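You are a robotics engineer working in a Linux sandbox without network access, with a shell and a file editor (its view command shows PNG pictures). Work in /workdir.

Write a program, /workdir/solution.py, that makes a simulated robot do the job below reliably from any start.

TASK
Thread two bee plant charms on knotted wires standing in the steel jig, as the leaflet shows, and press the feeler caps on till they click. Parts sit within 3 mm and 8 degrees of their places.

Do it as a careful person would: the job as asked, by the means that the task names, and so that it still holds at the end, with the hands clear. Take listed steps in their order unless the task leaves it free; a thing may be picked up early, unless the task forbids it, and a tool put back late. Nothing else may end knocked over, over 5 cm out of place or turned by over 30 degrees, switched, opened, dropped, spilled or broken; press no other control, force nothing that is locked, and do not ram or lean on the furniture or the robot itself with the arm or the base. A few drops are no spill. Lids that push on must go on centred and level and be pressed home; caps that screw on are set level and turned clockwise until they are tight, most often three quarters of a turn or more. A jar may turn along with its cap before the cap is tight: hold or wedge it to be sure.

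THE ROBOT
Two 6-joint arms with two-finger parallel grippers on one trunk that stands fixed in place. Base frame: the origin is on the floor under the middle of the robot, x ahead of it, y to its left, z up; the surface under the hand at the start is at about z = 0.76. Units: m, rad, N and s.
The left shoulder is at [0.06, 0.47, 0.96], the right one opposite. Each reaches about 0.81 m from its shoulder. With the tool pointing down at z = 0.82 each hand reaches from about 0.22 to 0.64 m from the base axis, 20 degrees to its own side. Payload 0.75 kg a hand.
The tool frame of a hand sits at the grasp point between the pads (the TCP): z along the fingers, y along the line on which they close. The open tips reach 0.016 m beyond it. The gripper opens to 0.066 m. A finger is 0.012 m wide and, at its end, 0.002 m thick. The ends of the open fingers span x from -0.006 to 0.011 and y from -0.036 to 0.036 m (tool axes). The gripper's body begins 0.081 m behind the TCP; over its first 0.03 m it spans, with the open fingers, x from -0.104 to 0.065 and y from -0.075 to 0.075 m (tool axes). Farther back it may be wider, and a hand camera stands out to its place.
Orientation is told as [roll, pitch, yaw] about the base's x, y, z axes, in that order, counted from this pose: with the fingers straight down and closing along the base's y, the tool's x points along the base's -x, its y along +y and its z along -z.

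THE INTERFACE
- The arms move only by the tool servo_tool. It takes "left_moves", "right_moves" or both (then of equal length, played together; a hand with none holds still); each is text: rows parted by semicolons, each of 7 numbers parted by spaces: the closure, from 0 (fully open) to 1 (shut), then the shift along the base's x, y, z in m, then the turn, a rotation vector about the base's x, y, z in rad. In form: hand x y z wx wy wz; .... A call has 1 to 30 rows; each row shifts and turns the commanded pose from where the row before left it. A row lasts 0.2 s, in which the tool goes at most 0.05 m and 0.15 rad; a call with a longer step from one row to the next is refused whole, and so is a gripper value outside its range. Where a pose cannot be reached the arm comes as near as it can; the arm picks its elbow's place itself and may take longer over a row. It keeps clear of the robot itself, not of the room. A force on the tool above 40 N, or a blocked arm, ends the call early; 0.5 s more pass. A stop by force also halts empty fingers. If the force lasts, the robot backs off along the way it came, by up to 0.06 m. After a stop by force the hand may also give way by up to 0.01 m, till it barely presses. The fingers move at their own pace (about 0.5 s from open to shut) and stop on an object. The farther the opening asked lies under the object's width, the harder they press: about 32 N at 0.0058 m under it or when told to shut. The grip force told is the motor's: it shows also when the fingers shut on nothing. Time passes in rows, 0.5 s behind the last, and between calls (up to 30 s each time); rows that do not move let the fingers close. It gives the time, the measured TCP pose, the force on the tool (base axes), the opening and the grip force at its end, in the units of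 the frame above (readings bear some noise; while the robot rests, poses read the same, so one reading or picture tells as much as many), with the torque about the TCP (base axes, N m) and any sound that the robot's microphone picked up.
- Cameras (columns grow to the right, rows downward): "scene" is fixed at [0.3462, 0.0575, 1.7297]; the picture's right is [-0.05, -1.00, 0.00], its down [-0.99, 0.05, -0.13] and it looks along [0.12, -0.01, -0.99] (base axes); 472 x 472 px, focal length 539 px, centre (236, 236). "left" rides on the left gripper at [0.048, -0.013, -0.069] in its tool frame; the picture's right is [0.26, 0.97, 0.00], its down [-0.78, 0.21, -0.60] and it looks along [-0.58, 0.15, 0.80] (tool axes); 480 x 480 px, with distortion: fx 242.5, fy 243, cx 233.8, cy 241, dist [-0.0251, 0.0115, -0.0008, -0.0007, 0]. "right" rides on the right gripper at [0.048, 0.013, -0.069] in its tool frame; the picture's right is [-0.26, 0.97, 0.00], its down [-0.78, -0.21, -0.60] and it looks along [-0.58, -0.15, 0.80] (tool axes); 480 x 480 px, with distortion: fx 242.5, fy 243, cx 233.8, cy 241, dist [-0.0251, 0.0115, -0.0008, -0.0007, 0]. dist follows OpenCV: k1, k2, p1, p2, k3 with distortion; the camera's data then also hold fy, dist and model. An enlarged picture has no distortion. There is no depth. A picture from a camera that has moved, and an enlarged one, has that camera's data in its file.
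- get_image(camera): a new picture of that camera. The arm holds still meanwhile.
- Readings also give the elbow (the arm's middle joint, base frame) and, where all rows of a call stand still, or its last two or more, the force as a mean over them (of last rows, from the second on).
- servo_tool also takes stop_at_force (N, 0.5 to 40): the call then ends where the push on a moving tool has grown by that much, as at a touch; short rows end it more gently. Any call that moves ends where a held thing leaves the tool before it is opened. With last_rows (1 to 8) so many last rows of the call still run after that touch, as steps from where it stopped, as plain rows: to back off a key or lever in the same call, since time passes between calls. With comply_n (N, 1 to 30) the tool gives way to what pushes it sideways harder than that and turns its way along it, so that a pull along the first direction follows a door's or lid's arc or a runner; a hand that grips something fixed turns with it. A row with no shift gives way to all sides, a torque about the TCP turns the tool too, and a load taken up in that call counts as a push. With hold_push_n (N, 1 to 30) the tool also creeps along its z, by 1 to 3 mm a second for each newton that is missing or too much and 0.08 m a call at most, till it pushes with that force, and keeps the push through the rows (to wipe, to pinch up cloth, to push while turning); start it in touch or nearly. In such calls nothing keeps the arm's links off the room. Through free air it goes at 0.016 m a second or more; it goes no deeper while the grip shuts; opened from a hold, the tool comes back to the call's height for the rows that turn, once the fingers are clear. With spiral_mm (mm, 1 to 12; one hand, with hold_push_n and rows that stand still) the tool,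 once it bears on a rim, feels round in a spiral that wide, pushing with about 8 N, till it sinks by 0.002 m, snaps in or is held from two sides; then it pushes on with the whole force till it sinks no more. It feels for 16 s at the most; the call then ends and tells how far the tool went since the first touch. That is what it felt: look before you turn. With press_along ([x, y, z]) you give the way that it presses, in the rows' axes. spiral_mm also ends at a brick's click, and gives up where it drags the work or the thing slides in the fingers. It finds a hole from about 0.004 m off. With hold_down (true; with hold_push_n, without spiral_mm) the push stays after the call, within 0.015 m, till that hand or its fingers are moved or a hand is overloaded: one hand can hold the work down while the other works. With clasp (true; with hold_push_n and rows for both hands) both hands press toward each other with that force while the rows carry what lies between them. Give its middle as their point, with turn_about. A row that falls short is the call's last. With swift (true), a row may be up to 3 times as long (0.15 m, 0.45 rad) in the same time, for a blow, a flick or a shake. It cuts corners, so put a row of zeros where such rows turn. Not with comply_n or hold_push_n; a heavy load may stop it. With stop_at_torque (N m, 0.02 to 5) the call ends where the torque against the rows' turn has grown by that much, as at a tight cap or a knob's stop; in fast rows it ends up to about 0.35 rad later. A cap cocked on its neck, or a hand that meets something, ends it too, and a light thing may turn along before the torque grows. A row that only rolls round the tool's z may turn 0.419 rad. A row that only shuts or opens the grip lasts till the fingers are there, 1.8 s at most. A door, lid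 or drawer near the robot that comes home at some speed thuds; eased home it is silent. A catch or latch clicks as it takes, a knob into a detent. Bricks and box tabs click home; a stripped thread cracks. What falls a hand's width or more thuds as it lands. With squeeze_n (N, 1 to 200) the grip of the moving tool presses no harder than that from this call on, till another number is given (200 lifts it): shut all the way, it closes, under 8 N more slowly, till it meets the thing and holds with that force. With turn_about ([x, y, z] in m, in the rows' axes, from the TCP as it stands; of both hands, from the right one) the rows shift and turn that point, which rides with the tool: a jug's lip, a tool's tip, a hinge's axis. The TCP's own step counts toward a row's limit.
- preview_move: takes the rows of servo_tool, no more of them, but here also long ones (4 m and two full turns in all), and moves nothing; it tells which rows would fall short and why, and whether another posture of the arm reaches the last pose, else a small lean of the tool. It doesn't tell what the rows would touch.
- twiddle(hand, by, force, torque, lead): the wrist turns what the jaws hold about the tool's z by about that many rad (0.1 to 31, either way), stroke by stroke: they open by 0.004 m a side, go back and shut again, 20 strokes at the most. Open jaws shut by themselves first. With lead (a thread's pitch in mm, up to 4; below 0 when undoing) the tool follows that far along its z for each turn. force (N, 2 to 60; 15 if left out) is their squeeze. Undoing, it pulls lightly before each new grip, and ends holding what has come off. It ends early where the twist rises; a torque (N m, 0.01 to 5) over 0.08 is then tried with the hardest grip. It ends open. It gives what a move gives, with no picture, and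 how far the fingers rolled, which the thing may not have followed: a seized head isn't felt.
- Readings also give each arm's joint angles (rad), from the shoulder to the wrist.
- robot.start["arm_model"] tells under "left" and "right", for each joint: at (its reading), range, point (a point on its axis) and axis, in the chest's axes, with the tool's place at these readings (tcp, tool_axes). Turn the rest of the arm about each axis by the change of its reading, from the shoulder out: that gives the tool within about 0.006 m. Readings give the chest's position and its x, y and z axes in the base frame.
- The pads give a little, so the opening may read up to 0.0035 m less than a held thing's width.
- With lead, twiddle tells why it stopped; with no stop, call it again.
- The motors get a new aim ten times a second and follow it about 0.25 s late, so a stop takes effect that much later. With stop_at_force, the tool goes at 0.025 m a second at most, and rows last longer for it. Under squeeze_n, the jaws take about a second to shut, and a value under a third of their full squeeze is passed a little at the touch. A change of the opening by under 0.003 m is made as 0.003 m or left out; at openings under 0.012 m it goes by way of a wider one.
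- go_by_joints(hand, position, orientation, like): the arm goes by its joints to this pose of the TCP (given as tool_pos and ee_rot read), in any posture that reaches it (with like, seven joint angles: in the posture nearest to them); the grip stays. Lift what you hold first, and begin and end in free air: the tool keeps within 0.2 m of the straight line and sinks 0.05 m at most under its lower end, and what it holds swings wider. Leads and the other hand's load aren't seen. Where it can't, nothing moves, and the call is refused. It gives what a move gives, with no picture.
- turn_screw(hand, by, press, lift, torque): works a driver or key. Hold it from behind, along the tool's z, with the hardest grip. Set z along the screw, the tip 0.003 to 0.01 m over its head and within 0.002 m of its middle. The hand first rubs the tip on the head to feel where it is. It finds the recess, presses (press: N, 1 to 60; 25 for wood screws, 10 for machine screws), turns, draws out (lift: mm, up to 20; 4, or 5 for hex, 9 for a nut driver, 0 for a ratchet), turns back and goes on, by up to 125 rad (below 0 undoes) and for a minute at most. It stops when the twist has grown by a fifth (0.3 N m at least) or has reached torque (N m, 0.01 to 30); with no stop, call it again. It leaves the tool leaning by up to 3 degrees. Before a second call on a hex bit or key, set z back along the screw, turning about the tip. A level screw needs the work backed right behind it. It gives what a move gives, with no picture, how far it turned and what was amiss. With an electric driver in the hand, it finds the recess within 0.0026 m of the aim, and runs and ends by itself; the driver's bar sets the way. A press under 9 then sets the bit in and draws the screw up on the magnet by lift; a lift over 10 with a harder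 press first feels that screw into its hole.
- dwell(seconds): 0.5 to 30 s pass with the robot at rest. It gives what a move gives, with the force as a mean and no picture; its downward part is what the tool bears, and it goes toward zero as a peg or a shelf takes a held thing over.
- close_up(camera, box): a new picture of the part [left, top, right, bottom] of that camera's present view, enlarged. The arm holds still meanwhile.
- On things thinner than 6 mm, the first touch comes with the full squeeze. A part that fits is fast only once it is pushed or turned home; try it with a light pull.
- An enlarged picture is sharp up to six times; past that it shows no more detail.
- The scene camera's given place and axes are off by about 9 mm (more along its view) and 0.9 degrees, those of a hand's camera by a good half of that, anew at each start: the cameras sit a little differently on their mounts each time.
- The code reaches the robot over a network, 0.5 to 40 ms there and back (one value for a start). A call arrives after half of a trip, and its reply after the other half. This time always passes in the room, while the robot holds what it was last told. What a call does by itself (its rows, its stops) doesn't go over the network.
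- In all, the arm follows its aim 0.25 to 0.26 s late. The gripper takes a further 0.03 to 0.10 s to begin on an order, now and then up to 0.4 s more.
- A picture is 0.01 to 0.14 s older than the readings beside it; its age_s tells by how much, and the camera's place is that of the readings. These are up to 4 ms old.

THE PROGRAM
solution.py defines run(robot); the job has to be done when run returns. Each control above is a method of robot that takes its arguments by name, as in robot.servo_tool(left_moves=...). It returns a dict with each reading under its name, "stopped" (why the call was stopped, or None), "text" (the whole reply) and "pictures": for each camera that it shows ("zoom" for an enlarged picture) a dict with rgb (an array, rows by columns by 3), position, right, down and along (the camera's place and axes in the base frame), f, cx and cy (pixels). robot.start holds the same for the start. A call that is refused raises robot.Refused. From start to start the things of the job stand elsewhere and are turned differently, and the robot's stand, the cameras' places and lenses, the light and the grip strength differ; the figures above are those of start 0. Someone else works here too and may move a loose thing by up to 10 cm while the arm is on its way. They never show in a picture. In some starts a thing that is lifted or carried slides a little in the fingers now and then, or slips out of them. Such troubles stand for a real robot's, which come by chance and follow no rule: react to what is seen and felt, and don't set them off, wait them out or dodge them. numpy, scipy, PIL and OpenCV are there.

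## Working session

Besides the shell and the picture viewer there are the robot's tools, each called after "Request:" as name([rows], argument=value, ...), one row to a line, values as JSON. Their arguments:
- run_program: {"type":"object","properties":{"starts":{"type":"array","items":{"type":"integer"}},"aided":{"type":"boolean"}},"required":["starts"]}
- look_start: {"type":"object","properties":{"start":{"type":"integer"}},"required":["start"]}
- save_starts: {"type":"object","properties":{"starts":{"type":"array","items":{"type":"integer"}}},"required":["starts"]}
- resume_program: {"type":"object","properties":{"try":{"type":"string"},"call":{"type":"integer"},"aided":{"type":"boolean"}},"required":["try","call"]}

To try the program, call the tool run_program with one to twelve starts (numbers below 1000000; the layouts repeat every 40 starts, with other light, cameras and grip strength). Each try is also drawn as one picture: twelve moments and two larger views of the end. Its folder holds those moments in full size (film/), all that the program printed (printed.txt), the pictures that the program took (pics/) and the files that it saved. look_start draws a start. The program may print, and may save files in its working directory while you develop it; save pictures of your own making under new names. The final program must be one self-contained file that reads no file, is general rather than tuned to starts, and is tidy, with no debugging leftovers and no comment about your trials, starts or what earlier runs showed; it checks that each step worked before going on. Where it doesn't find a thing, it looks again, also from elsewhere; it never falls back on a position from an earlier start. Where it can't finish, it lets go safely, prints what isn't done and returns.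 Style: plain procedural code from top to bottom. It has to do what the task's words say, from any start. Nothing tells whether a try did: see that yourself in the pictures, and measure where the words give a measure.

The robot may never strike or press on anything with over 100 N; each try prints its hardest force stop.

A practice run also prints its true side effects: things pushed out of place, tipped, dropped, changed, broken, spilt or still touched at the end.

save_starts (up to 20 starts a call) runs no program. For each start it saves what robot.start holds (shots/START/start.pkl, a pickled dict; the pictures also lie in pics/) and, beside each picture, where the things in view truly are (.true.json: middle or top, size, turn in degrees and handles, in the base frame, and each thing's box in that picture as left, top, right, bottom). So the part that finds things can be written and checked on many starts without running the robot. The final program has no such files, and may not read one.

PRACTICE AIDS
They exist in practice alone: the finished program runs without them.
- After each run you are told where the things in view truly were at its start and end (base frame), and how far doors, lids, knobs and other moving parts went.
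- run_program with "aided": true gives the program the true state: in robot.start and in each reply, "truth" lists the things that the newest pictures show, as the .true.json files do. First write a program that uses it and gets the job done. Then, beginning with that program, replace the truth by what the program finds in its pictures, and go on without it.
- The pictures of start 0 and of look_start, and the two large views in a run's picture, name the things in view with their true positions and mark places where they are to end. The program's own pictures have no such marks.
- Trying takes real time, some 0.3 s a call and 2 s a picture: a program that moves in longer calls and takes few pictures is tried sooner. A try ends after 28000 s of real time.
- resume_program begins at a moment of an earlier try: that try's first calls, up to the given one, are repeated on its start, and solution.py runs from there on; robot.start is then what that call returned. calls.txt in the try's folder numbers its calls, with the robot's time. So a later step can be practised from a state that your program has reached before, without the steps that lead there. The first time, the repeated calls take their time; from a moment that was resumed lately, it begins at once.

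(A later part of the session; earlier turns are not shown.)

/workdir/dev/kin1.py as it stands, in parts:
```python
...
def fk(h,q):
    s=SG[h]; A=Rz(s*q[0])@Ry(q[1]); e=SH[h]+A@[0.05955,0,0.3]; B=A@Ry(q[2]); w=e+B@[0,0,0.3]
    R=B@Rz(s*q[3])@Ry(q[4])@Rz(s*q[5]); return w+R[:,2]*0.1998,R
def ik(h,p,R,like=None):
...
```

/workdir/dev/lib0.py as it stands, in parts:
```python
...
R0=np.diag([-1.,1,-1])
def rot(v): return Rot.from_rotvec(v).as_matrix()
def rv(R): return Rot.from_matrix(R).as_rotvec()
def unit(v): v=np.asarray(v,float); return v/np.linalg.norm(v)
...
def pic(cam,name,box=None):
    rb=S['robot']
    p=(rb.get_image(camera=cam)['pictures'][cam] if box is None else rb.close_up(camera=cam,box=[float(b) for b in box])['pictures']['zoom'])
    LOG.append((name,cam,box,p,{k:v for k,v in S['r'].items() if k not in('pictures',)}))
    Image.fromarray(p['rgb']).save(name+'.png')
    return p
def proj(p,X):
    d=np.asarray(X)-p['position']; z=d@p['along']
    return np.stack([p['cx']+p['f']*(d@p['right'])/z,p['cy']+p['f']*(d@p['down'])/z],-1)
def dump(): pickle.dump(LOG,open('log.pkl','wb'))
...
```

View /workdir/dev/m.png

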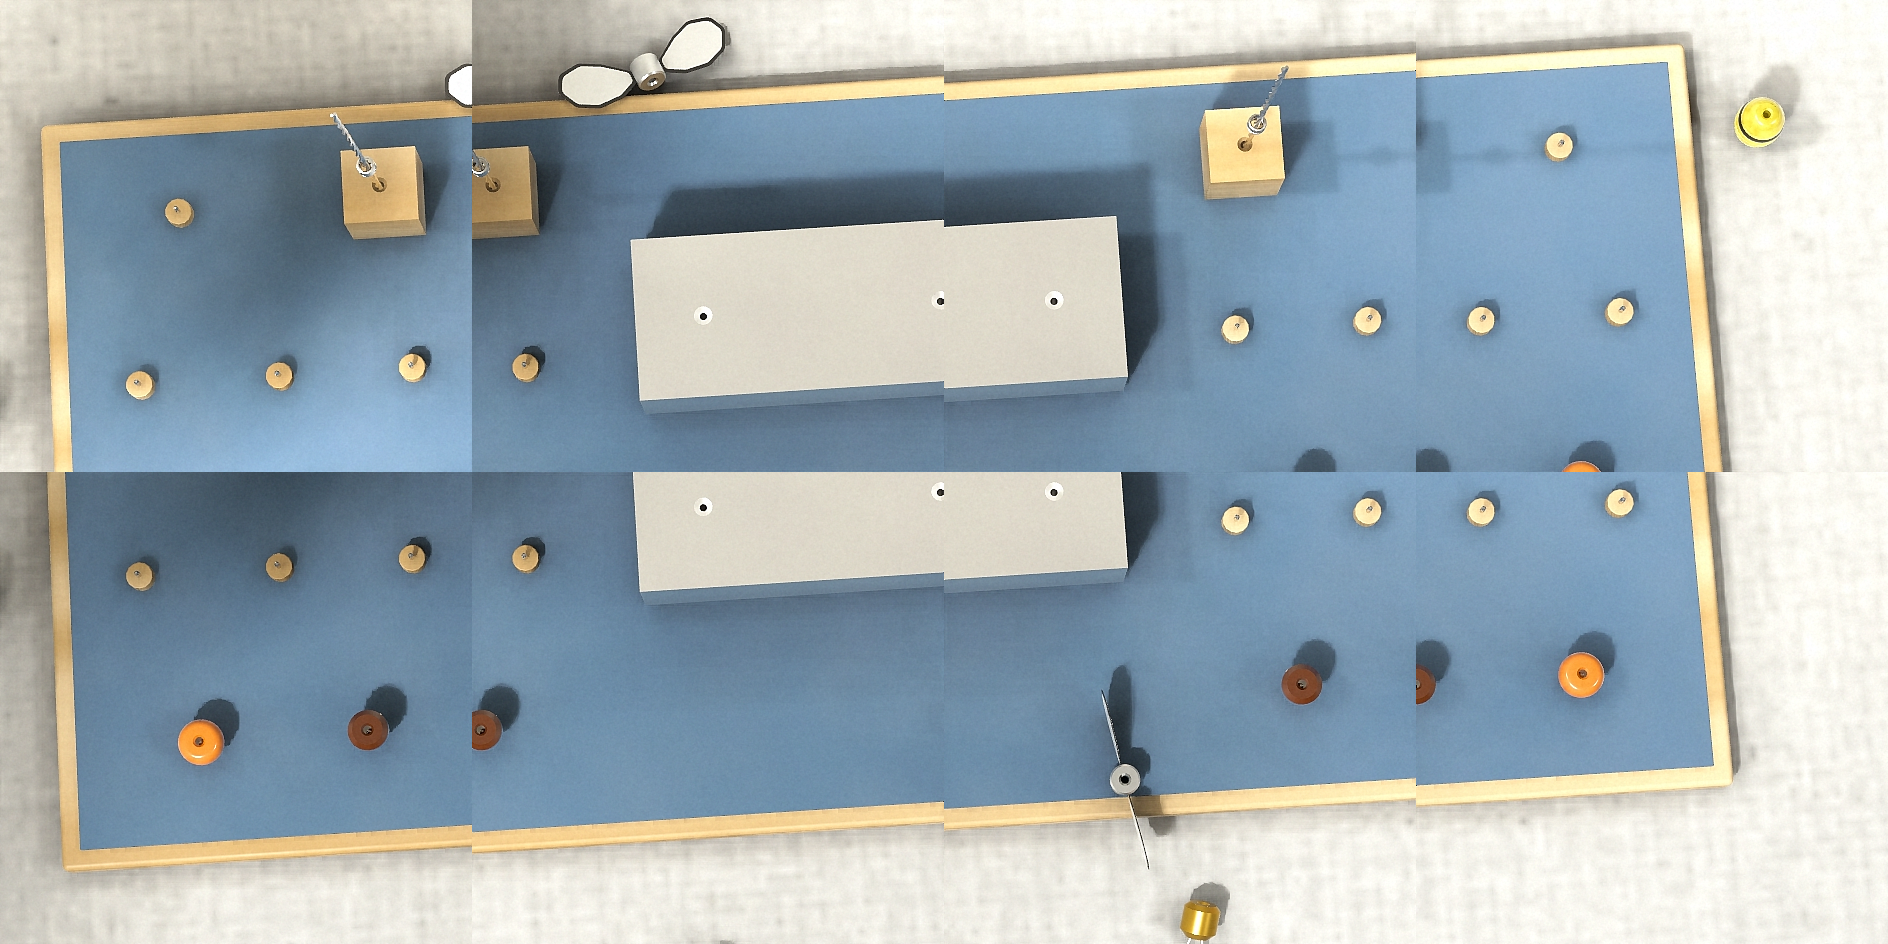

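```bash
cd /workdir/; python3 -c "
from PIL import Image
import numpy as np
fs=['runs/006_start0/closed.png','runs/007_start0/left3.png','runs/007_start2/right5.png']
W=Image.new('RGB',(1920,960))
for i,f in enumerate(fs[:2]):
    a=np.array(Image.open(f)).astype(float)/255
    W.paste(Image.fromarray((a**0.55*255).astype('uint8')).resize((960,960),Image.BICUBIC),(960*i,0))
W.save('dev/m.png')
"
```

```text
(no output)
```

View /workdir/dev/m.png

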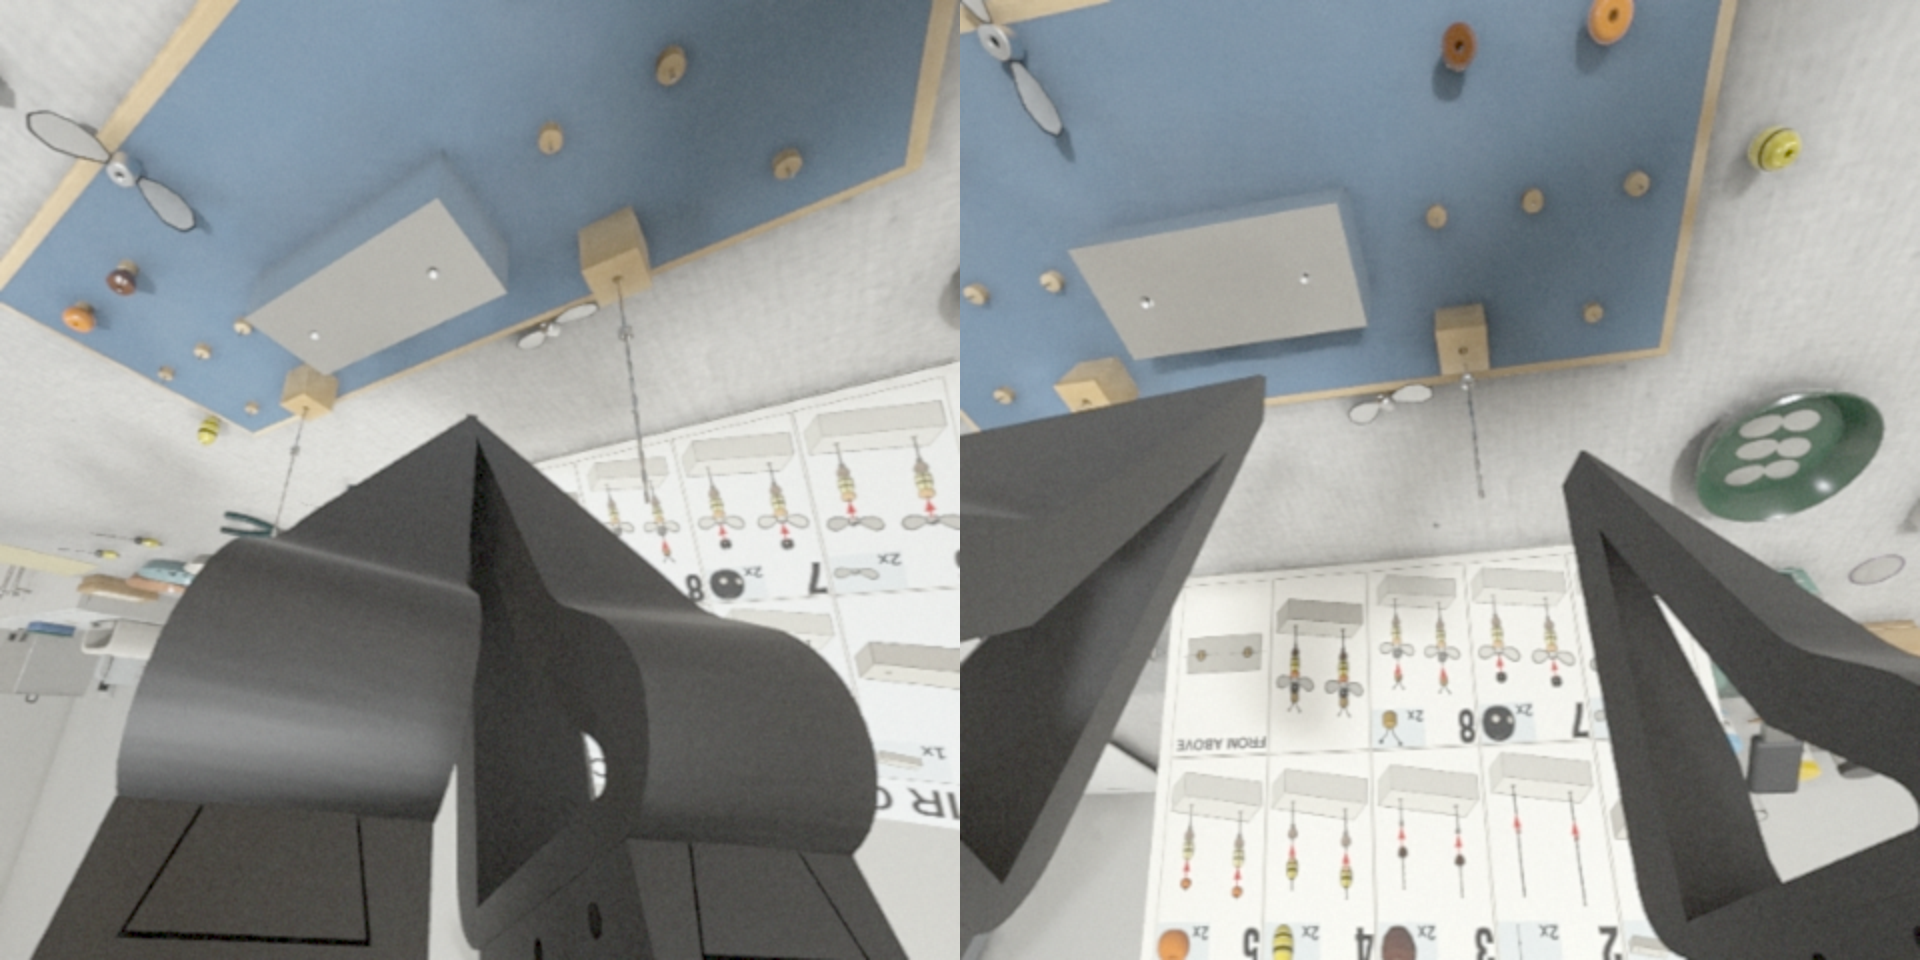

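```bash
cd /workdir/dev; cat > v0.py <<'E'
from lib0 import *
import cv2
from scipy.ndimage import map_coordinates
def mkcam(p):
    M=np.array([p['right'],p['down'],p['along']]).T; u,_,v=np.linalg.svd(M)
    return dict(R=u@v,t=np.array(p['position'],float),f=np.array([p['f'],p.get('fy',p['f'])]),c=np.array([p['cx'],p['cy']])-0.5,dist=p.get('dist'),rgb=p['rgb'])
def project(c,X,R=None,t=None):
    R=c['R'] if R is None else R; t=c['t'] if t is None else t
    Y=(X-t)@R; z=np.maximum(Y[...,2:],1e-3); x=Y[...,:2]/z
    if c['dist'] is not None:
        x=np.clip(x,-2.5,2.5)
        k1,k2,p1,p2,k3=c['dist']; r2=(x*x).sum(-1,keepdims=True); a,b=x[...,:1],x[...,1:]
        x=x*(1+k1*r2+k2*r2*r2)+np.concatenate([2*p1*a*b+p2*(r2+2*a*a),p1*(r2+2*b*b)+2*p2*a*b],-1)
    return x*c['f']+c['c']
G0=dict(mx=0.079,my=0.194,mz=0.0104,jx=0.010,jw=0.024,jl=0.055,jz=0.038,bx=0.053,by=0.096,bw=0.011,bz=0.034)
def edges(G,yb):
    # points, tangent, inward-blue direction, kind
    P=[];T=[];N=[];K=[]
    def seg(a,b,n,k,m):
        a=np.array(a,float);b=np.array(b,float)
        for s in (np.arange(m)+.5)/m: P.append(a+(b-a)*s);T.append(unit(b-a));N.append(n);K.append(k)
    g=G
    for s in (1,-1):
        seg([s*g['mx'],-g['my'],g['mz']],[s*g['mx'],g['my'],g['mz']],[-s,0,0],0,80)
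        seg([-g['mx'],s*g['my'],g['mz']],[g['mx'],s*g['my'],g['mz']],[0,-s,0],0,36)
        seg([g['jx']+s*g['jw'],-g['jl'],g['jz']],[g['jx']+s*g['jw'],g['jl'],g['jz']],[s,0,0],1,30)
        seg([g['jx']-g['jw'],s*g['jl'],g['jz']],[g['jx']+g['jw'],s*g['jl'],g['jz']],[0,s,0],1,14)
    return np.array(P)+[0.495,yb,0.76],np.array(T),np.array(N,float),np.array(K)
def search(F,u,n,reach,valid):
    s=np.arange(-reach-1.5,reach+1.51,0.5)
    pts=u[:,None]+s[None,:,None]*n[:,None]
    v=map_coordinates(F,[pts[...,1],pts[...,0]],order=1,mode='nearest')
    ok=map_coordinates(valid,[pts[...,1],pts[...,0]],order=0,mode='constant')
    g=(v[:,4:]-v[:,:-4])*ok[:,2:-2]; s=s[2:-2]
    k=np.argmax(g[:,1:-1],1)+1; i=np.arange(len(u))
    a,b,c=g[i,k-1],g[i,k],g[i,k+1]
    d=s[k]+0.5*np.clip((a-c)/(2*(a-2*b+c)-1e-9),-1,1)
    return d,b*(a>0)*(c>0)
def fit(c,yb,G=G0,reaches=(30,20,12,6,3,2)):
    rgb=c['rgb'].astype(np.float32)
    F=cv2.GaussianBlur(rgb[...,2]-rgb[...,0],(0,0),0.7)
    dark=(cv2.GaussianBlur(rgb.max(2),(0,0),1)<62)&(F<12)
    valid=1-cv2.dilate(dark.astype('uint8'),np.ones((7,7))); valid[:3]=0;valid[-3:]=0;valid[:,:3]=0;valid[:,-3:]=0
    P,T,N,K=edges(G,yb); R,t=c['R'].copy(),c['t'].copy()
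    for it,reach in enumerate(reaches):
        u=project(c,P,R,t); tt=project(c,P+T*1e-4,R,t)-u; tt/=np.linalg.norm(tt,axis=1,keepdims=True)+1e-12
        n=np.stack([-tt[:,1],tt[:,0]],1); n*=np.sign(((project(c,P+N*1e-4,R,t)-u)*n).sum(1))[:,None]
        d,w=search(F,u,n,reach,valid)
        m=(w>np.where(K==0,35,14))&(((P-t)@R)[:,2]>0.02)&((K==0)|(reach<15))
        tgt=u+d[:,None]*n
        for k in range(6):
            def res(x): return ((project(c,P[m],rot(x[:3])@R,t+x[3:])-tgt[m])*n[m]).sum(1)
            r=res(np.zeros(6)); J=np.array([(res(e*1e-6)-r)/1e-6 for e in np.eye(6)]).T
            sc=max(0.4,reach*0.15)*(3 if k<2 else 1); W=1/(1+(r/sc)**2)**2
            Pr=np.diag([1/0.08**2]*3+[1/0.015**2]*3)*sc**2*(10 if reach>5 else 0.1); x0=np.r_[rv(R@c['R'].T),t-c['t']]
            H=J.T@(J*W[:,None]); x=-np.linalg.solve(H+Pr,J.T@(W*r)+Pr@x0)
            R=rot(x[:3])@R;t=t+x[3:]
    inl=np.abs(r)<0.8; mm=np.where(m)[0][inl]
    return dict(R=R,t=t,idx=mm,tgt=tgt[mm],n=n[mm],rms=r[inl].std(),cov=np.linalg.inv(H+Pr)*0.3**2,frac=inl.mean())
E
cat > a4.py <<'E'
from v0 import *
import sys
out={}
for s,yb in ((0,0.05),(2,-0.05),(3,-0.05)):
    L=pickle.load(open(f'../runs/007_start{s}/log.pkl','rb'))
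    for name,cam,box,p,r in L:
        if cam=='scene': continue
        c=mkcam(p); f=fit(c,yb); out[s,name]=(c,f,r,yb)
        if s==0: print(name,len(f['idx']),'%.2f %.2f'%(f['rms'],f['frac']),'rot(cam)',np.degrees(rv(c['R'].T@f['R'])).round(2),'dt(cam)',(c['R'].T@(f['t']-c['t'])*1e3).round(1),'sd %.2f'%(np.sqrt(np.diag(f['cov']))[3:].max()*1e3))
pickle.dump(out,open('pnp.pkl','wb'))
E
python3 a4.py
```

```text
left0 203 0.24 0.87 rot(cam) [-0.95 -0.16  6.25] dt(cam) [-0.6 -7.  -3.5] sd 0.53
left1 167 0.21 0.99 rot(cam) [-2.83 -1.49  5.68] dt(cam) [-0.  -5.8 -4.1] sd 0.61
left2 193 0.22 0.92 rot(cam) [-1.27 -0.59  6.13] dt(cam) [ 1.4 -8.8 -5. ] sd 0.35
left3 141 0.23 0.99 rot(cam) [-1.65  0.34  5.73] dt(cam) [-0.7 -7.9 -2.7] sd 0.29
left4 216 0.24 0.95 rot(cam) [ 0.68 -0.54  6.15] dt(cam) [ 0.9 -9.2 -3.6] sd 0.35
left5 188 0.25 0.99 rot(cam) [-0.75 -1.73  6.13] dt(cam) [ 5.3 -8.1 -2.6] sd 0.79
left6 192 0.25 0.99 rot(cam) [-0.35 -3.34  6.18] dt(cam) [  2.4 -12.3  -4.8] sd 0.31
left7 218 0.22 1.00 rot(cam) [-1.99 -2.45  6.22] dt(cam) [  3.1 -11.   -3.6] sd 0.48
left8 181 0.18 0.91 rot(cam) [ 1.87 -0.33  4.36] dt(cam) [ 4.5 -8.6 -0.7] sd 0.32
left9 212 0.21 0.93 rot(cam) [ 1.93 -3.5   3.52] dt(cam) [ 3.5 -6.1 -2.1] sd 0.23
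left10 235 0.21 0.91 rot(cam) [-0.51 -0.51  6.5 ] dt(cam) [ 1.6 -8.5 -3.2] sd 0.32
left11 204 0.23 0.88 rot(cam) [-1.04 -0.64  6.54] dt(cam) [ 1.6 -9.9 -2.2] sd 0.43
left12 218 0.17 0.91 rot(cam) [ 1.2  -3.7   1.81] dt(cam) [ 5.4 -9.  -2.4] sd 0.31
left13 191 0.20 0.89 rot(cam) [-3.48 -2.98  4.33] dt(cam) [  4.3 -11.9  -6.2] sd 0.54
left14 205 0.21 0.90 rot(cam) [-3.32 -0.97  5.09] dt(cam) [  1.6 -10.7  -4. ] sd 0.74
left15 240 0.25 0.96 rot(cam) [ 0.24 -2.05  6.26] dt(cam) [  3.  -11.9  -5.8] sd 0.31
left16 194 0.18 0.92 rot(cam) [ 2.3  -1.13  4.35] dt(cam) [ 3.7 -7.5 -2.1] sd 0.27
left17 207 0.23 0.89 rot(cam) [ 2.33 -3.75  4.  ] dt(cam) [ 0.4 -4.8 -2. ] sd 0.38
left18 130 0.21 0.94 rot(cam) [-0.36 -1.06  6.16] dt(cam) [ 0.9 -5.9 -4.3] sd 0.40
left19 201 0.18 0.84 rot(cam) [-1.93 -1.38  6.24] dt(cam) [-0.9 -8.7 -4.6] sd 0.25
left20 234 0.24 0.92 rot(cam) [-1.76 -1.62  6.54] dt(cam) [  4.  -11.3  -3.5] sd 0.39
left21 252 0.24 0.95 rot(cam) [-0.17 -1.74  6.46] dt(cam) [  3.6 -11.4  -4.8] sd 0.30
left22 179 0.17 0.90 rot(cam) [ 2.12 -1.69  4.08] dt(cam) [ 4.  -6.8 -1.3] sd 0.43
left23 176 0.22 0.90 rot(cam) [-1.67 -0.54  5.71] dt(cam) [ 2.5 -9.9 -3.4] sd 0.32
left24 229 0.26 0.97 rot(cam) [ 0.22 -2.59  6.24] dt(cam) [  2.4 -12.4  -6.1] sd 0.34
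left25 239 0.22 0.90 rot(cam) [ 1.41 -2.83  1.22] dt(cam) [  7.6 -10.8  -2. ] sd 0.46
left26 241 0.22 0.91 rot(cam) [ 0.  -1.3  6.6] dt(cam) [ 1.7 -7.2 -3.6] sd 0.37
left27 227 0.18 0.95 rot(cam) [-1.65  0.83  4.9 ] dt(cam) [-0.2 -9.1 -3.3] sd 0.35
left28 258 0.28 0.98 rot(cam) [ 1.82 -1.37  5.55] dt(cam) [ 1.9 -8.9 -3.6] sd 0.32
left29 250 0.21 0.94 rot(cam) [-1.52  0.25  5.86] dt(cam) [  1.6 -10.3  -4. ] sd 0.45
right0 253 0.27 0.96 rot(cam) [-1.8   1.57 -2.96] dt(cam) [-4.7 -2.1  3.1] sd 0.31
right1 209 0.26 0.95 rot(cam) [-2.12  1.48 -2.71] dt(cam) [-3.1 -2.3  2.5] sd 0.45
right2 203 0.25 1.00 rot(cam) [-1.59  2.21 -2.13] dt(cam) [-4.1 -5.6 -1.2] sd 0.34
right3 165 0.23 0.87 rot(cam) [-1.81  1.8  -2.71] dt(cam) [-4.4 -2.4  1.9] sd 0.29
right4 202 0.27 1.00 rot(cam) [-1.29  2.52 -2.17] dt(cam) [-5.8 -5.1 -0.8] sd 0.66
right5 155 0.23 0.93 rot(cam) [-2.06  1.78 -2.54] dt(cam) [-4.6 -4.2  1.9] sd 0.49
right6 141 0.12 0.90 rot(cam) [-0.46  1.2  -2.07] dt(cam) [-10.1  -3.5   3. ] sd 0.71
right7 130 0.18 0.84 rot(cam) [-0.48  1.13 -2.45] dt(cam) [-7.8 -1.3  1.3] sd 0.61
right8 148 0.19 0.88 rot(cam) [-1.09  1.03 -3.23] dt(cam) [-6.4 -2.4  2.1] sd 0.41
right9 177 0.26 0.93 rot(cam) [-1.68  1.18 -3.49] dt(cam) [-4.3 -1.9  4.7] sd 0.41
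right10 135 0.15 0.77 rot(cam) [-0.99  1.13 -2.78] dt(cam) [-6.4  1.6  5.5] sd 0.31
right11 163 0.27 0.97 rot(cam) [-1.86  1.21 -3.29] dt(cam) [-2.3 -0.9  3.9] sd 0.45
right12 170 0.25 0.97 rot(cam) [-2.04  1.55 -3.02] dt(cam) [-2.7 -1.2  3.4] sd 0.42
right13 158 0.24 0.99 rot(cam) [-1.71  0.96 -2.98] dt(cam) [-1.7  0.4  1.8] sd 0.53
right14 179 0.16 0.89 rot(cam) [-0.72  0.89 -2.72] dt(cam) [-6.7 -0.3  6.1] sd 0.34
right15 179 0.14 0.90 rot(cam) [-0.65  0.74 -2.53] dt(cam) [-7.6  1.7  5. ] sd 0.76
right16 207 0.27 0.94 rot(cam) [-1.21  2.76 -2.17] dt(cam) [-7.1 -3.2  0.5] sd 0.26
right17 218 0.22 0.88 rot(cam) [-1.75  1.76 -2.79] dt(cam) [-4.6 -2.5  2.9] sd 0.21
right18 190 0.23 0.95 rot(cam) [-1.36  2.38 -1.67] dt(cam) [-6.4 -2.2 -0.3] sd 0.51
right19 195 0.17 0.87 rot(cam) [-1.48  1.03 -2.98] dt(cam) [-4.8 -1.6  3.9] sd 0.31
right20 237 0.24 0.92 rot(cam) [-0.63  0.83 -3.29] dt(cam) [-5.3 -2.4  4.4] sd 0.43
right21 195 0.17 0.87 rot(cam) [-1.66  1.39 -2.89] dt(cam) [-4.8 -2.   3. ] sd 0.29
right22 139 0.25 0.95 rot(cam) [-1.76  0.4  -3.07] dt(cam) [-0.6 -0.3  2.4] sd 0.47
right23 185 0.17 0.92 rot(cam) [-0.44  1.25 -2.35] dt(cam) [-9.7 -2.3  0.4] sd 0.63
right24 134 0.20 0.92 rot(cam) [-0.93  0.93 -3.25] dt(cam) [-6.1 -1.4  3. ] sd 0.34
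right25 238 0.22 0.99 rot(cam) [-1.81  2.4  -2.21] dt(cam) [-6.8 -4.   2.3] sd 0.40
right26 221 0.24 0.94 rot(cam) [-2.12  1.84 -2.31] dt(cam) [-4.9 -4.4  1.6] sd 0.34
right27 197 0.20 0.95 rot(cam) [-1.55  1.29 -3.21] dt(cam) [-5.  -2.2  3.6] sd 0.41
right28 152 0.25 0.99 rot(cam) [-1.82  1.77 -2.88] dt(cam) [-3.1 -0.7  4. ] sd 0.56
right29 133 0.31 0.94 rot(cam) [-2.77  2.78 -3.46] dt(cam) [-10.3 -12.    4.8] sd 0.85
```

```bash
cd /workdir/dev; cat > a5.py <<'E'
from v0 import *
from scipy.optimize import least_squares
out=pickle.load(open('pnp.pkl','rb'))
def toolpose(r,h): return np.array(r[h+'_tool_pos']),Rot.from_euler('xyz',r[h+'_ee_rot']).as_matrix()@R0
for s in (0,2,3):
  for h in ('left','right'):
    D=[v for k,v in out.items() if k[0]==s and k[1].startswith(h) and v[1]['frac']>0.8]
    Q=[];Ms=[]
    for c,f,r,yb in D:
        p,R=toolpose(r,h); qr=np.delete(np.array(r[h+'_joint angles']),2)
        Ms.append(np.r_[R.T@(c['t']-p),rv(R.T@c['R'])])
    Ms=np.array(Ms); tc=np.median(Ms[:,:3],0); Rc=rot(np.median(Ms[:,3:],0))
    print(s,h,'mount',tc,Ms.std(0)*1e3)
    for c,f,r,yb in D:
        R=c['R']@Rc.T; p=c['t']-R@tc; qr=np.delete(np.array(r[h+'_joint angles']),2)
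        Q.append(ik(h,p,R,qr))
    Q=np.array(Q)
    Wt=[np.linalg.cholesky(np.linalg.inv(f['cov']+np.diag([1e-3**2]*3+[3e-4**2]*3))).T for c,f,r,yb in D]
    def mk(model):
        def res(x,raw=False):
            o=[]
            for (c,f,r,yb),q,W in zip(D,Q,Wt):
                dq=x[:6].copy()
                if model>=1: dq+=x[12:18]*(q-Q.mean(0))
                if model>=2: dq+=x[18:24]*np.sin(q)+x[24:30]*np.cos(q)
                p,R=fk(h,q+dq); t=p+R@(tc+x[6:9]); Rr=R@Rc@rot(x[9:12])
                e=np.r_[rv(f['R']@Rr.T),f['t']-t]
                o.append(e if raw else W@e)
            return np.array(o) if raw else np.r_[np.concatenate(o),x[12:]/0.3]
        return res
    for model,n in ((0,12),(1,18),(2,30)):
        res=mk(model); o=least_squares(res,np.zeros(n),loss='soft_l1'); e=res(o.x,True)
        print('  m',model,'rms deg',np.degrees(e[:,:3].std(0)).round(2),'mm',(e[:,3:].std(0)*1e3).round(2),'x',(o.x[:18]*1e3).round(1))
E
python3 a5.py
```

```text
0 left mount [ 0.0474 -0.012  -0.0701] [0.4125 0.2126 0.2419 0.7718 0.8035 0.5887]
  m 0 rms deg [0.22 0.39 0.13] mm [1.87 1.05 1.58] x [ 19.6   4.1  -0.8 -53.2   1.7 -55.3   7.4  -2.8  -0.2 -11.8  15.7   4.5]
  m 1 rms deg [0.22 0.38 0.12] mm [1.9  1.04 1.53] x [ 19.7   4.9  -2.2 -53.3   2.6 -26.6   8.1  -1.1  -0.3 -12.3  -1.4  27.   -0.9  -2.9  -0.7  -0.3   0.4  -2.1]
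  m 2 rms deg [0.19 0.37 0.11] mm [1.87 1.09 1.52] x [  18.    14.2   -9.9  -63.4   -4.8   72.2    9.1    4.3   -0.5  -12.4  -60.4  104.8   17.2    5.1  -45.7 -105.6    2.    -3.5]
0 right mount [ 0.0485  0.0125 -0.0695] [0.2418 0.618  0.2104 0.7519 0.8287 0.5673]
  m 0 rms deg [0.33 0.43 0.21] mm [1.35 1.61 2.06] x [  6.8   0.6  -1.2 -14.6  -9.9 -40.4   1.9  -3.8   2.9 -18.   -5.9  -4.8]
  m 1 rms deg [0.32 0.41 0.2 ] mm [1.25 1.77 1.99] x [  7.2   1.4  -4.3 -14.9  -7.7  -2.7   2.5  -5.9   3.3 -17.4  16.2 -34.2   0.5   6.7   5.7   0.9   5.5  -1.7]
  m 2 rms deg [0.31 0.39 0.2 ] mm [1.31 1.64 1.98] x [  3.9  98.7 -31.1 -16.6  16.6 -29.    2.3  -4.2   2.9 -17.9   0.3 -12.6  44.4  66.9   0.8 -41.5 -57.2  -5.2]
2 left mount [ 0.0478 -0.0121 -0.0701] [0.3075 0.298  0.2137 0.7274 0.8352 0.5316]
  m 0 rms deg [0.19 0.4  0.14] mm [1.89 1.57 1.29] x [  2.3   8.2 -15.3 -19.   34.3  11.    0.7  -0.5   2.  -10.8 -12.9  10.2]
  m 1 rms deg [0.19 0.41 0.15] mm [1.8  1.42 1.21] x [  2.3  12.3 -19.7 -18.8  35.4  82.8   1.9   2.9   1.1 -11.4 -55.9  67.7  -2.4   1.8   4.3   0.    2.3  -0.8]
  m 2 rms deg [0.19 0.4  0.14] mm [1.81 1.41 1.19] x [ -0.9   8.9 -13.9 -17.8  24.3  14.    1.1  -0.5   1.1 -11.8 -14.   11.3 -75.8 -18.9 -14.2 -19.9  -5.3  -2.4]
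2 right mount [ 0.0484  0.0122 -0.0694] [0.3274 0.4065 0.2405 0.7703 0.8604 0.4551]
  m 0 rms deg [0.21 0.42 0.14] mm [2.15 1.88 2.18] x [ 12.9  14.3 -12.1 -47.6  26.7 -59.   -0.6   0.3 -10.9  -4.6   8.2 -23.5]
  m 1 rms deg [0.24 0.35 0.16] mm [1.73 1.76 2.03] x [ 12.7  22.  -22.8 -47.2  30.  -50.    1.4   0.3 -12.2  -3.7  13.4 -30.   -9.7  -1.1   3.3   3.6   0.2  -4.5]
  m 2 rms deg [0.25 0.36 0.15] mm [1.75 1.69 2.04] x [ 15.9  43.8 -31.2 -52.3  41.8 -43.9   1.4  -0.1 -12.3  -3.5  17.2 -35.3 -47.7 -47.  -15.9 -21.6 -31.4  -4.3]
3 left mount [ 0.0473 -0.0132 -0.0699] [0.3091 0.3533 0.2366 1.0832 0.7783 0.8424]
  m 0 rms deg [0.18 0.27 0.16] mm [0.96 1.36 1.06] x [ 11.8  -2.5  -0.9 -23.  -11.3  52.1   3.5  -6.8  -0.3  -4.3  18.2 -19.7]
  m 1 rms deg [0.18 0.25 0.16] mm [0.92 1.4  1.05] x [ 11.4  -5.8   1.1 -22.6  -9.8  56.    3.3  -6.6   0.9  -5.2  15.8 -15.8   2.6   2.2   0.5  -4.2   1.6   0.1]
  m 2 rms deg [0.19 0.24 0.15] mm [0.87 1.36 1.03] x [  0.7 -11.1   7.7 -21.2 -20.6  62.8   3.3  -6.2   0.8  -5.6  12.7 -12.3  88.3 -52.3 -24.4 -31.3 -43.8  -1.4]
3 right mount [ 0.0475  0.0131 -0.0689] [0.3233 0.4194 0.1673 0.9052 1.39   0.8637]
  m 0 rms deg [0.32 0.42 0.12] mm [1.64 1.68 1.63] x [-13.1   2.   -6.7  22.6  21.6 -49.8   0.8  -5.4   1.  -11.   19.2 -27. ]
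  m 1 rms deg [0.3  0.39 0.12] mm [1.53 1.73 1.49] x [-13.1   3.6  -8.6  22.8  22.5 -66.7   0.9  -4.7   0.8 -11.1   9.  -13.7   0.4   1.2   3.9   1.1   6.7  -0.5]
  m 2 rms deg [0.3  0.37 0.12] mm [1.55 1.75 1.54] x [ -14.2    0.6  -13.7   29.6   11.6  -41.9    1.3   -5.6    0.8  -10.5   24.2  -32.1  -10.1 -245.8  -97.2   -0.1  -89.3    0.7]
```

```bash
cd /workdir/dev; cat > a6.py <<'E'
from v0 import *
from scipy.optimize import least_squares
out=pickle.load(open('pnp.pkl','rb'))
def toolpose(r,h): return np.array(r[h+'_tool_pos']),Rot.from_euler('xyz',r[h+'_ee_rot']).as_matrix()@R0
for s in (0,2,3):
  for h in ('left','right'):
    D=[v for k,v in out.items() if k[0]==s and k[1].startswith(h)]
    Q=[];Ms=[]
    for c,f,r,yb in D:
        p,R=toolpose(r,h)
        Ms.append(np.r_[R.T@(c['t']-p),rv(R.T@c['R'])])
    Ms=np.array(Ms); tc=np.median(Ms[:,:3],0); Rc=rot(np.median(Ms[:,3:],0))
    QR=np.array([np.delete(np.array(r[h+'_joint angles']),2) for c,f,r,yb in D])
    Q=np.array([ik(h,c['t']-c['R']@Rc.T@tc,c['R']@Rc.T,qr) for (c,f,r,yb),qr in zip(D,QR)])
    QT=np.array([ik(h,*toolpose(r,h),qr) for (c,f,r,yb),qr in zip(D,QR)])
    QC=np.array([ik(h,*r['cmd'],qr) for (c,f,r,yb),qr in zip(D,QR)])
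    print(s,h,'cam-joint',((Q-QR).mean(0)*1e3).round(1),((Q-QR).std(0)*1e3).round(1),'tool-joint',((QT-QR).std(0)*1e3).round(1))
    dirn=np.sign(np.diff(QR,axis=0,prepend=QR[:1]))
    ok=np.array([f['frac']>0.8 for c,f,r,yb in D]); ok[0]=False
    Wt=[np.linalg.cholesky(np.linalg.inv(f['cov']+np.diag([1e-3**2]*3+[3e-4**2]*3))).T for c,f,r,yb in D]
    for src,name in ((QR,'joint'),(Q,'cam')):
        def res(x,raw=False):
            o=[]
            for (c,f,r,yb),q,W,dr,k in zip(D,src,Wt,dirn,ok):
                if not k: continue
                dq=x[:6]+x[12:18]*dr
                p,R=fk(h,q+dq); t=p+R@(tc+x[6:9]); Rr=R@Rc@rot(x[9:12])
                e=np.r_[rv(f['R']@Rr.T),f['t']-t]
                if raw==2:
                    Rt=f['R']@(Rc@rot(x[9:12])).T; e=np.r_[ik(h,f['t']-Rt@(tc+x[6:9]),Rt,q)-q-x[:6],q,dr]
                o.append(e if raw else W@e)
            return np.array(o) if raw else np.r_[np.concatenate(o),x[12:]/0.3]
        o=least_squares(res,np.zeros(18),loss='soft_l1'); e=res(o.x,True)
        print('  ',name,'rms deg',np.degrees(e[:,:3].std(0)).round(2),'mm',(e[:,3:].std(0)*1e3).round(2),'back',(o.x[12:18]*1e3).round(1))
    if s==2 and h=='left':
        for e in res(o.x,2): print(' '.join('%5.1f'%v for v in e[:6]*1e3),'|',' '.join('%5.2f'%v for v in e[6:12]),'|',' '.join('%2d'%v for v in e[12:]))
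    print('   cmd-q: +dir',[round(float(np.median((QC-Q)[1:][dirn[1:,j]>0,j])*1e3),1) for j in range(6)],'-dir',[round(float(np.median((QC-Q)[1:][dirn[1:,j]<0,j])*1e3),1) for j in range(6)])
E
python3 a6.py
```

```text
0 left cam-joint [-0.6 -0.1  0.2  0.5 -0.4  0.2] [0.9 1.  1.2 0.8 0.9 1. ] tool-joint [0.6 1.1 1.5 1.2 1.6 1.7]
   joint rms deg [0.22 0.39 0.15] mm [1.9  1.1  1.69] back [-0.7 -0.1  0.1 -0.   1.2 -0.7]
   cam rms deg [0.22 0.38 0.13] mm [1.86 1.05 1.62] back [-0.4 -0.   0.5 -0.1  1.  -0.6]
   cmd-q: +dir [9.1, 7.1, -2.1, -13.0, 1.6, 13.2] -dir [8.3, -17.8, -18.9, -16.9, -9.6, 3.6]
0 right cam-joint [-0.2 -1.6  3.  -0.6 -1.6  1.1] [0.9 1.  1.8 1.1 0.9 1.1] tool-joint [0.7 0.7 1.2 1.5 1.3 1.5]
   joint rms deg [0.34 0.43 0.22] mm [1.26 1.52 2.  ] back [-0.2  0.6  0.5  0.2  1.1  0.2]
   cam rms deg [0.33 0.44 0.21] mm [1.38 1.65 2.07] back [-0.2  0.3  0.3 -0.   0.6 -0.4]
   cmd-q: +dir [4.8, 2.5, 4.2, -7.6, 3.2, 14.0] -dir [2.1, -16.4, -7.5, -19.0, -18.1, -2.4]
2 left cam-joint [-0.5 -0.4  0.8  0.3 -1.   0.1] [0.8 1.3 2.5 0.9 1.2 1.1] tool-joint [0.7 0.9 1.8 1.4 1.7 1.6]
   joint rms deg [0.18 0.42 0.16] mm [1.94 1.5  1.39] back [-0.5  0.1  0.4 -0.4 -0.1 -0.2]
   cam rms deg [0.19 0.4  0.15] mm [1.92 1.54 1.26] back [-0.4 -0.2  0.3 -0.1 -0.1 -0.4]
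 -1.1   4.0 -11.3   4.0   9.6  -5.0 |  1.21  0.39  1.42 -0.47  1.22  0.88 |  1 -1  1 -1 -1  1
  1.9   3.2  -6.5  -1.4   4.8   3.0 |  0.66  0.38  1.29 -0.01  1.17  0.26 | -1 -1 -1  1 -1 -1
  3.0  -0.7  -0.2  -3.9  -1.5   4.1 |  0.61  0.41  1.38  0.32  1.12 -0.44 | -1  1  1  1 -1 -1
 -4.1   1.2   7.1   4.4  -9.8  -6.5 |  0.77 -0.09  1.96 -0.10  0.82  0.41 |  1 -1  1 -1 -1  1
 -2.3   1.7   3.4  13.4  -8.0 -15.9 |  0.89  0.34  1.74 -0.02  0.31  0.34 |  1  1 -1  1 -1 -1
 -2.4  -3.5   8.8   1.9  -8.8  -2.6 |  1.18  0.50  1.23 -0.36  0.91  0.54 |  1  1 -1 -1  1  1
 -2.6  81.5 -155.1   2.2  69.7  54.7 |  0.36  0.89  0.55  0.70  1.46 -0.56 | -1  1 -1  1  1 -1
 -4.9  12.2 -24.0   1.7  19.7   7.1 |  0.58  0.64  1.19  0.57  1.06 -1.73 |  1 -1  1 -1 -1 -1
  0.5  -2.1   4.4  -2.5  -4.0   0.1 |  0.91  0.43  1.29  0.01  1.16 -0.08 |  1 -1  1 -1  1  1
 -0.0  -7.4  16.3  -2.1 -14.0  -2.1 |  1.06  0.68  0.87 -0.02  1.28  0.07 |  1  1 -1 -1  1  1
 -6.5  32.1 -52.3   7.5  32.5  16.1 |  0.41  0.65  1.06  0.62  1.39 -2.15 | -1 -1  1  1  1 -1
  8.2  37.5 -64.2 -12.1  34.3  -0.4 |  1.04  0.75  0.62 -0.34  1.47  1.48 |  1  1 -1 -1  1  1
  2.1  27.6 -55.6  -2.6  32.8  -0.5 |  1.02  0.75  0.69 -0.12  1.60  0.97 | -1  1  1  1  1 -1
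 -0.4  -1.2   5.9   5.2  -4.7  -6.7 |  0.63  0.18  1.75  0.42  0.64 -0.22 | -1 -1  1  1 -1 -1
 -4.2  34.9 -68.6   2.4  37.9  21.6 |  0.55  0.83  0.71  0.63  1.39 -0.85 | -1  1 -1  1  1 -1
  1.0  -1.1  19.3  21.0 -18.9 -33.1 |  0.47  0.06  2.06  0.91  0.75 -1.84 | -1 -1  1  1 -1 -1
  7.8   9.8 -18.2 -11.4  14.3  12.0 |  0.71  0.49  1.13 -0.13  1.10 -0.08 |  1  1 -1 -1  1  1
  1.5   7.4 -16.4   0.3  12.0   0.3 |  1.03  0.58  1.01 -0.27  1.10  0.54 |  1  1 -1 -1  1  1
 -3.1  -9.1  20.2  -1.1 -16.8  -3.7 |  1.07  0.40  1.38 -0.15  0.98  0.38 |  1 -1  1  1 -1 -1
 -1.3  -0.8   3.6   3.9  -3.6  -6.5 |  0.72  0.30  1.64  0.30  0.73 -0.04 | -1 -1  1  1 -1 -1
 -5.0  31.0 -51.1   5.7  30.8  12.1 |  0.39  0.65  0.91  0.43  1.25 -1.02 | -1  1 -1  1  1 -1
  0.8   0.7   8.6  10.9 -11.4 -13.7 |  0.63  0.11  1.95  0.45  0.43 -0.24 |  1 -1  1  1 -1  1
  0.1  -4.8  11.1  -2.9  -9.6   0.6 |  0.94  0.25  1.57 -0.06  0.92 -0.23 |  1  1 -1 -1  1  1
  0.8   1.2  -3.9  -2.8   2.8   2.5 |  0.55  0.34  1.57  0.55  1.04 -0.87 | -1  1 -1  1  1 -1
  2.6 -16.0  27.4  -3.5 -23.2  -4.3 |  0.57  0.36  1.30  0.30  1.42 -1.56 |  1  1 -1 -1  1 -1
  2.6   7.3 -16.0  -0.5  12.2   0.9 |  1.06  0.54  1.07 -0.33  1.06  0.84 |  1  1 -1 -1 -1  1
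  1.3  11.6 -17.2  -2.3  10.9  -0.2 |  1.16  0.61  1.18 -0.67  1.14  0.87 |  1  1  1 -1  1  1
 -0.2  -2.8   6.7   0.5  -5.9   0.4 |  0.80  0.28  1.49 -0.09  0.88 -0.16 | -1 -1  1  1 -1 -1
  1.4   4.2  -0.8  -4.0   1.3   6.0 |  1.17  0.21  1.66 -0.69  0.94  0.59 |  1 -1  1 -1  1  1
   cmd-q: +dir [7.6, 7.9, 1.8, -13.5, -7.4, 23.5] -dir [6.7, -13.6, -6.8, -18.4, -12.3, -0.5]
2 right cam-joint [-0.3 -0.7  1.3  0.2 -0.5 -0. ] [1.  1.3 1.5 0.9 0.9 0.9] tool-joint [0.8 0.8 1.  1.2 1.4 1.5]
   joint rms deg [0.24 0.43 0.14] mm [1.91 1.89 2.25] back [-0.4 -1.  -0.1  1.2 -0.5 -0.8]
   cam rms deg [0.22 0.41 0.15] mm [1.94 1.94 2.18] back [-0.6 -1.1 -0.3  1.2 -0.3 -1.5]
   cmd-q: +dir [4.8, 7.1, 7.7, -7.7, -2.5, 12.6] -dir [7.4, -13.6, -18.7, -9.1, -0.8, 0.9]
3 left cam-joint [ 0.6 -0.3  0.2  0.5 -0.9  1.1] [0.6 1.1 1.8 0.8 0.8 0.7] tool-joint [0.6 1.  1.5 1.1 1.4 1.1]
   joint rms deg [0.2  0.26 0.16] mm [1.06 1.32 1.15] back [ 0.3  0.5  0.3 -0.8  0.5  0.2]
   cam rms deg [0.18 0.26 0.16] mm [0.96 1.4  1.06] back [ 0.1  0.4  0.4 -1.2  0.7  0.2]
   cmd-q: +dir [4.3, 4.4, 1.4, -12.2, -4.9, 18.4] -dir [4.3, -17.4, -9.3, -15.4, -11.4, 0.1]
3 right cam-joint [ 0.5  0.8 -1.4 -1.1  0.7  2.4] [0.9 1.4 2.4 2.1 1.6 2.2] tool-joint [0.6 0.8 1.3 1.6 1.6 1.6]
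   joint rms deg [0.3  0.4  0.12] mm [1.73 1.65 1.56] back [-0.3 -0.4  0.2 -0.6  0.4 -0.8]
   cam rms deg [0.31 0.42 0.12] mm [1.66 1.74 1.57] back [-0.3 -0.6 -0.3 -0.7  0.4 -0.6]
   cmd-q: +dir [3.2, 4.4, 8.9, -11.9, -5.1, 5.1] -dir [5.9, -19.1, -12.5, -3.5, -0.6, 2.6]
```

```bash
cd /workdir/dev; cat > a7.py <<'E'
from v0 import *
from scipy.optimize import least_squares
out=pickle.load(open('pnp.pkl','rb'))
keys=['mx','mz','jx','jw','jl','jz']
# Schur elimination of the poses
H=np.zeros((len(keys)+2,)*2);g=np.zeros(len(keys)+2)
for k,(c,f,r,yb) in out.items():
    if f['frac']<0.8: continue
    _,_,_,K=edges(G0,yb)
    def res(x):
        G=dict(G0)
        for i,kk in enumerate(keys): G[kk]+=x[6+i]
        P=edges(G,yb)[0][f['idx']] if np.any(x[6:]) else P0
        return ((project(c,P,rot(x[:3])@f['R'],f['t']+x[3:6])-f['tgt'])*f['n']).sum(1)+1e3*np.where(K[f['idx']]==0,x[-1],x[-2])
    P0=edges(G0,yb)[0][f['idx']]
    n=8+len(keys); r0=res(np.zeros(n)); J=np.array([(res(e*1e-6)-r0)/1e-6 for e in np.eye(n)]).T
    A=J.T@J; b=J.T@r0; Ai=np.linalg.inv(A[:6,:6])
    H+=A[6:,6:]-A[6:,:6]@Ai@A[:6,6:]; g+=b[6:]-A[6:,:6]@Ai@b[:6]
x=-np.linalg.solve(H,g)
print({k:round((G0[k]+v)*1e3,2) for k,v in zip(keys,x)},x[-2:]*1e3,np.sqrt(np.diag(np.linalg.inv(H)))*.25e3)
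E
python3 a7.py
```

```text
{'mx': np.float64(79.18), 'mz': np.float64(-77145.82), 'jx': np.float64(10.06), 'jw': np.float64(24.26), 'jl': np.float64(55.3), 'jz': np.float64(-77117.61)} [-0.0199  0.426 ] [    0.014  29081.167      0.0146     0.0153     0.0169 29081.1678     0.0118     0.0151]
```

```bash
cd /workdir/dev; cat > a8.py <<'E'
from v0 import *
from scipy.optimize import least_squares
L=[l for l in pickle.load(open('../runs/007_start0/log.pkl','rb')) if l[1]=='scene']
cams=[mkcam(l[3]) for l in L]; yb=0.05
full=mkcam(pickle.load(open('../shots/0/start.pkl','rb'))['pictures']['scene'])
f=fit(full,yb); R,t=f['R'],f['t']; print(t-full['t'],np.degrees(rv(R@full['R'].T)))
keys=['mx','my','jx','jw']; G=dict(G0)
for reach in (10,3):
    obs=[]
    P,T,N,K=edges(G,yb)
    for c in cams:
        rgb=c['rgb'].astype(np.float32); F=cv2.GaussianBlur(rgb[...,2]-rgb[...,0],(0,0),0.7)
        valid=np.ones(F.shape); valid[:3]=0;valid[-3:]=0;valid[:,:3]=0;valid[:,-3:]=0
        u=project(c,P,R,t); tt=project(c,P+T*1e-4,R,t)-u; tt/=np.linalg.norm(tt,axis=1,keepdims=True)
        n=np.stack([-tt[:,1],tt[:,0]],1); n*=np.sign(((project(c,P+N*1e-4,R,t)-u)*n).sum(1))[:,None]
        d,w=search(F,u,n,reach,valid); m=w>np.where(K==0,35,14)
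        obs.append((c,m,u+d[:,None]*n,n))
    def res(x):
        g=dict(G0)
        for i,k in enumerate(keys): g[k]+=x[6+i]
        P=edges(g,yb)[0]
        return np.concatenate([((project(c,P[m],rot(x[:3])@R,t+x[3:6])-tg[m])*n[m]).sum(1) for c,m,tg,n in obs])
    o=least_squares(res,np.zeros(6+len(keys)),loss='soft_l1',f_scale=0.3,x_scale=1e-3)
    R=rot(o.x[:3])@R;t=t+o.x[3:6]
    for i,k in enumerate(keys): G[k]=G0[k]+o.x[6+i]
    print({k:round(G[k]*1e3,2) for k in keys},np.median(abs(o.fun)),t-full['t'])
def back(c,u,z):
    d=R@np.r_[(np.array(u)-c['c'])/c['f'],1]; return t+d*(z-t[2])/d[2]
for nm,ci,u,z in (('hole',2,(231,316),.798),('hole',4,(110,301),.798),('peg',0,(178,212),.775),('peg',0,(139,384),.775),('peg',0,(279,375),.775),('peg',0,(412,366),.775),('peg',4,(291,328),.775),('peg',4,(423,319),.775),('peg',6,(203,310),.775),('peg',6,(143,146),.775),
   ('blk',0,(341,152),.794),('blk',0,(415,146),.794),('blk',0,(344,223),.794),('blk',0,(419,218),.794),('blkhole',0,(379,185),.794),('rim',0,(41,127),.768),('rim',6,(270,45),.768)):
    print(nm,((back(cams[ci],u,z)-[0.495,yb,0])*1e3).round(1))
E
python3 a8.py
```

```text
[-0.0211 -0.0055  0.0017] [-0.0534 -0.8753 -0.6143]
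{'mx': np.float64(78.82), 'my': np.float64(193.54), 'jx': np.float64(10.09), 'jw': np.float64(24.03)} 0.05302203723423944 [-0.0062 -0.0033 -0.0002]
{'mx': np.float64(78.82), 'my': np.float64(193.55), 'jx': np.float64(10.1), 'jw': np.float64(24.03)} 0.04623295199153451 [-0.0056 -0.0034 -0.0001]
hole [  9.8  34.9 798. ]
hole [  9.8 -35.  798. ]
peg [ 53.7 157.7 775. ]
peg [  2.  171.6 775. ]
peg [  2.  129.6 775. ]
peg [  2.1  89.7 775. ]
peg [  2.1 -89.7 775. ]
peg [   2.2 -129.6  775. ]
peg [   2.3 -171.4  775. ]
peg [  53.7 -157.6  775. ]
blk [ 64.5 105.6 794. ]
blk [ 64.9  83.6 794. ]
blk [ 43.1 105.8 794. ]
blk [ 43.1  83.6 794. ]
blkhole [ 53.8  94.9 794. ]
rim [ 84.3 199.3 768. ]
rim [  84.1 -200.3  768. ]
```

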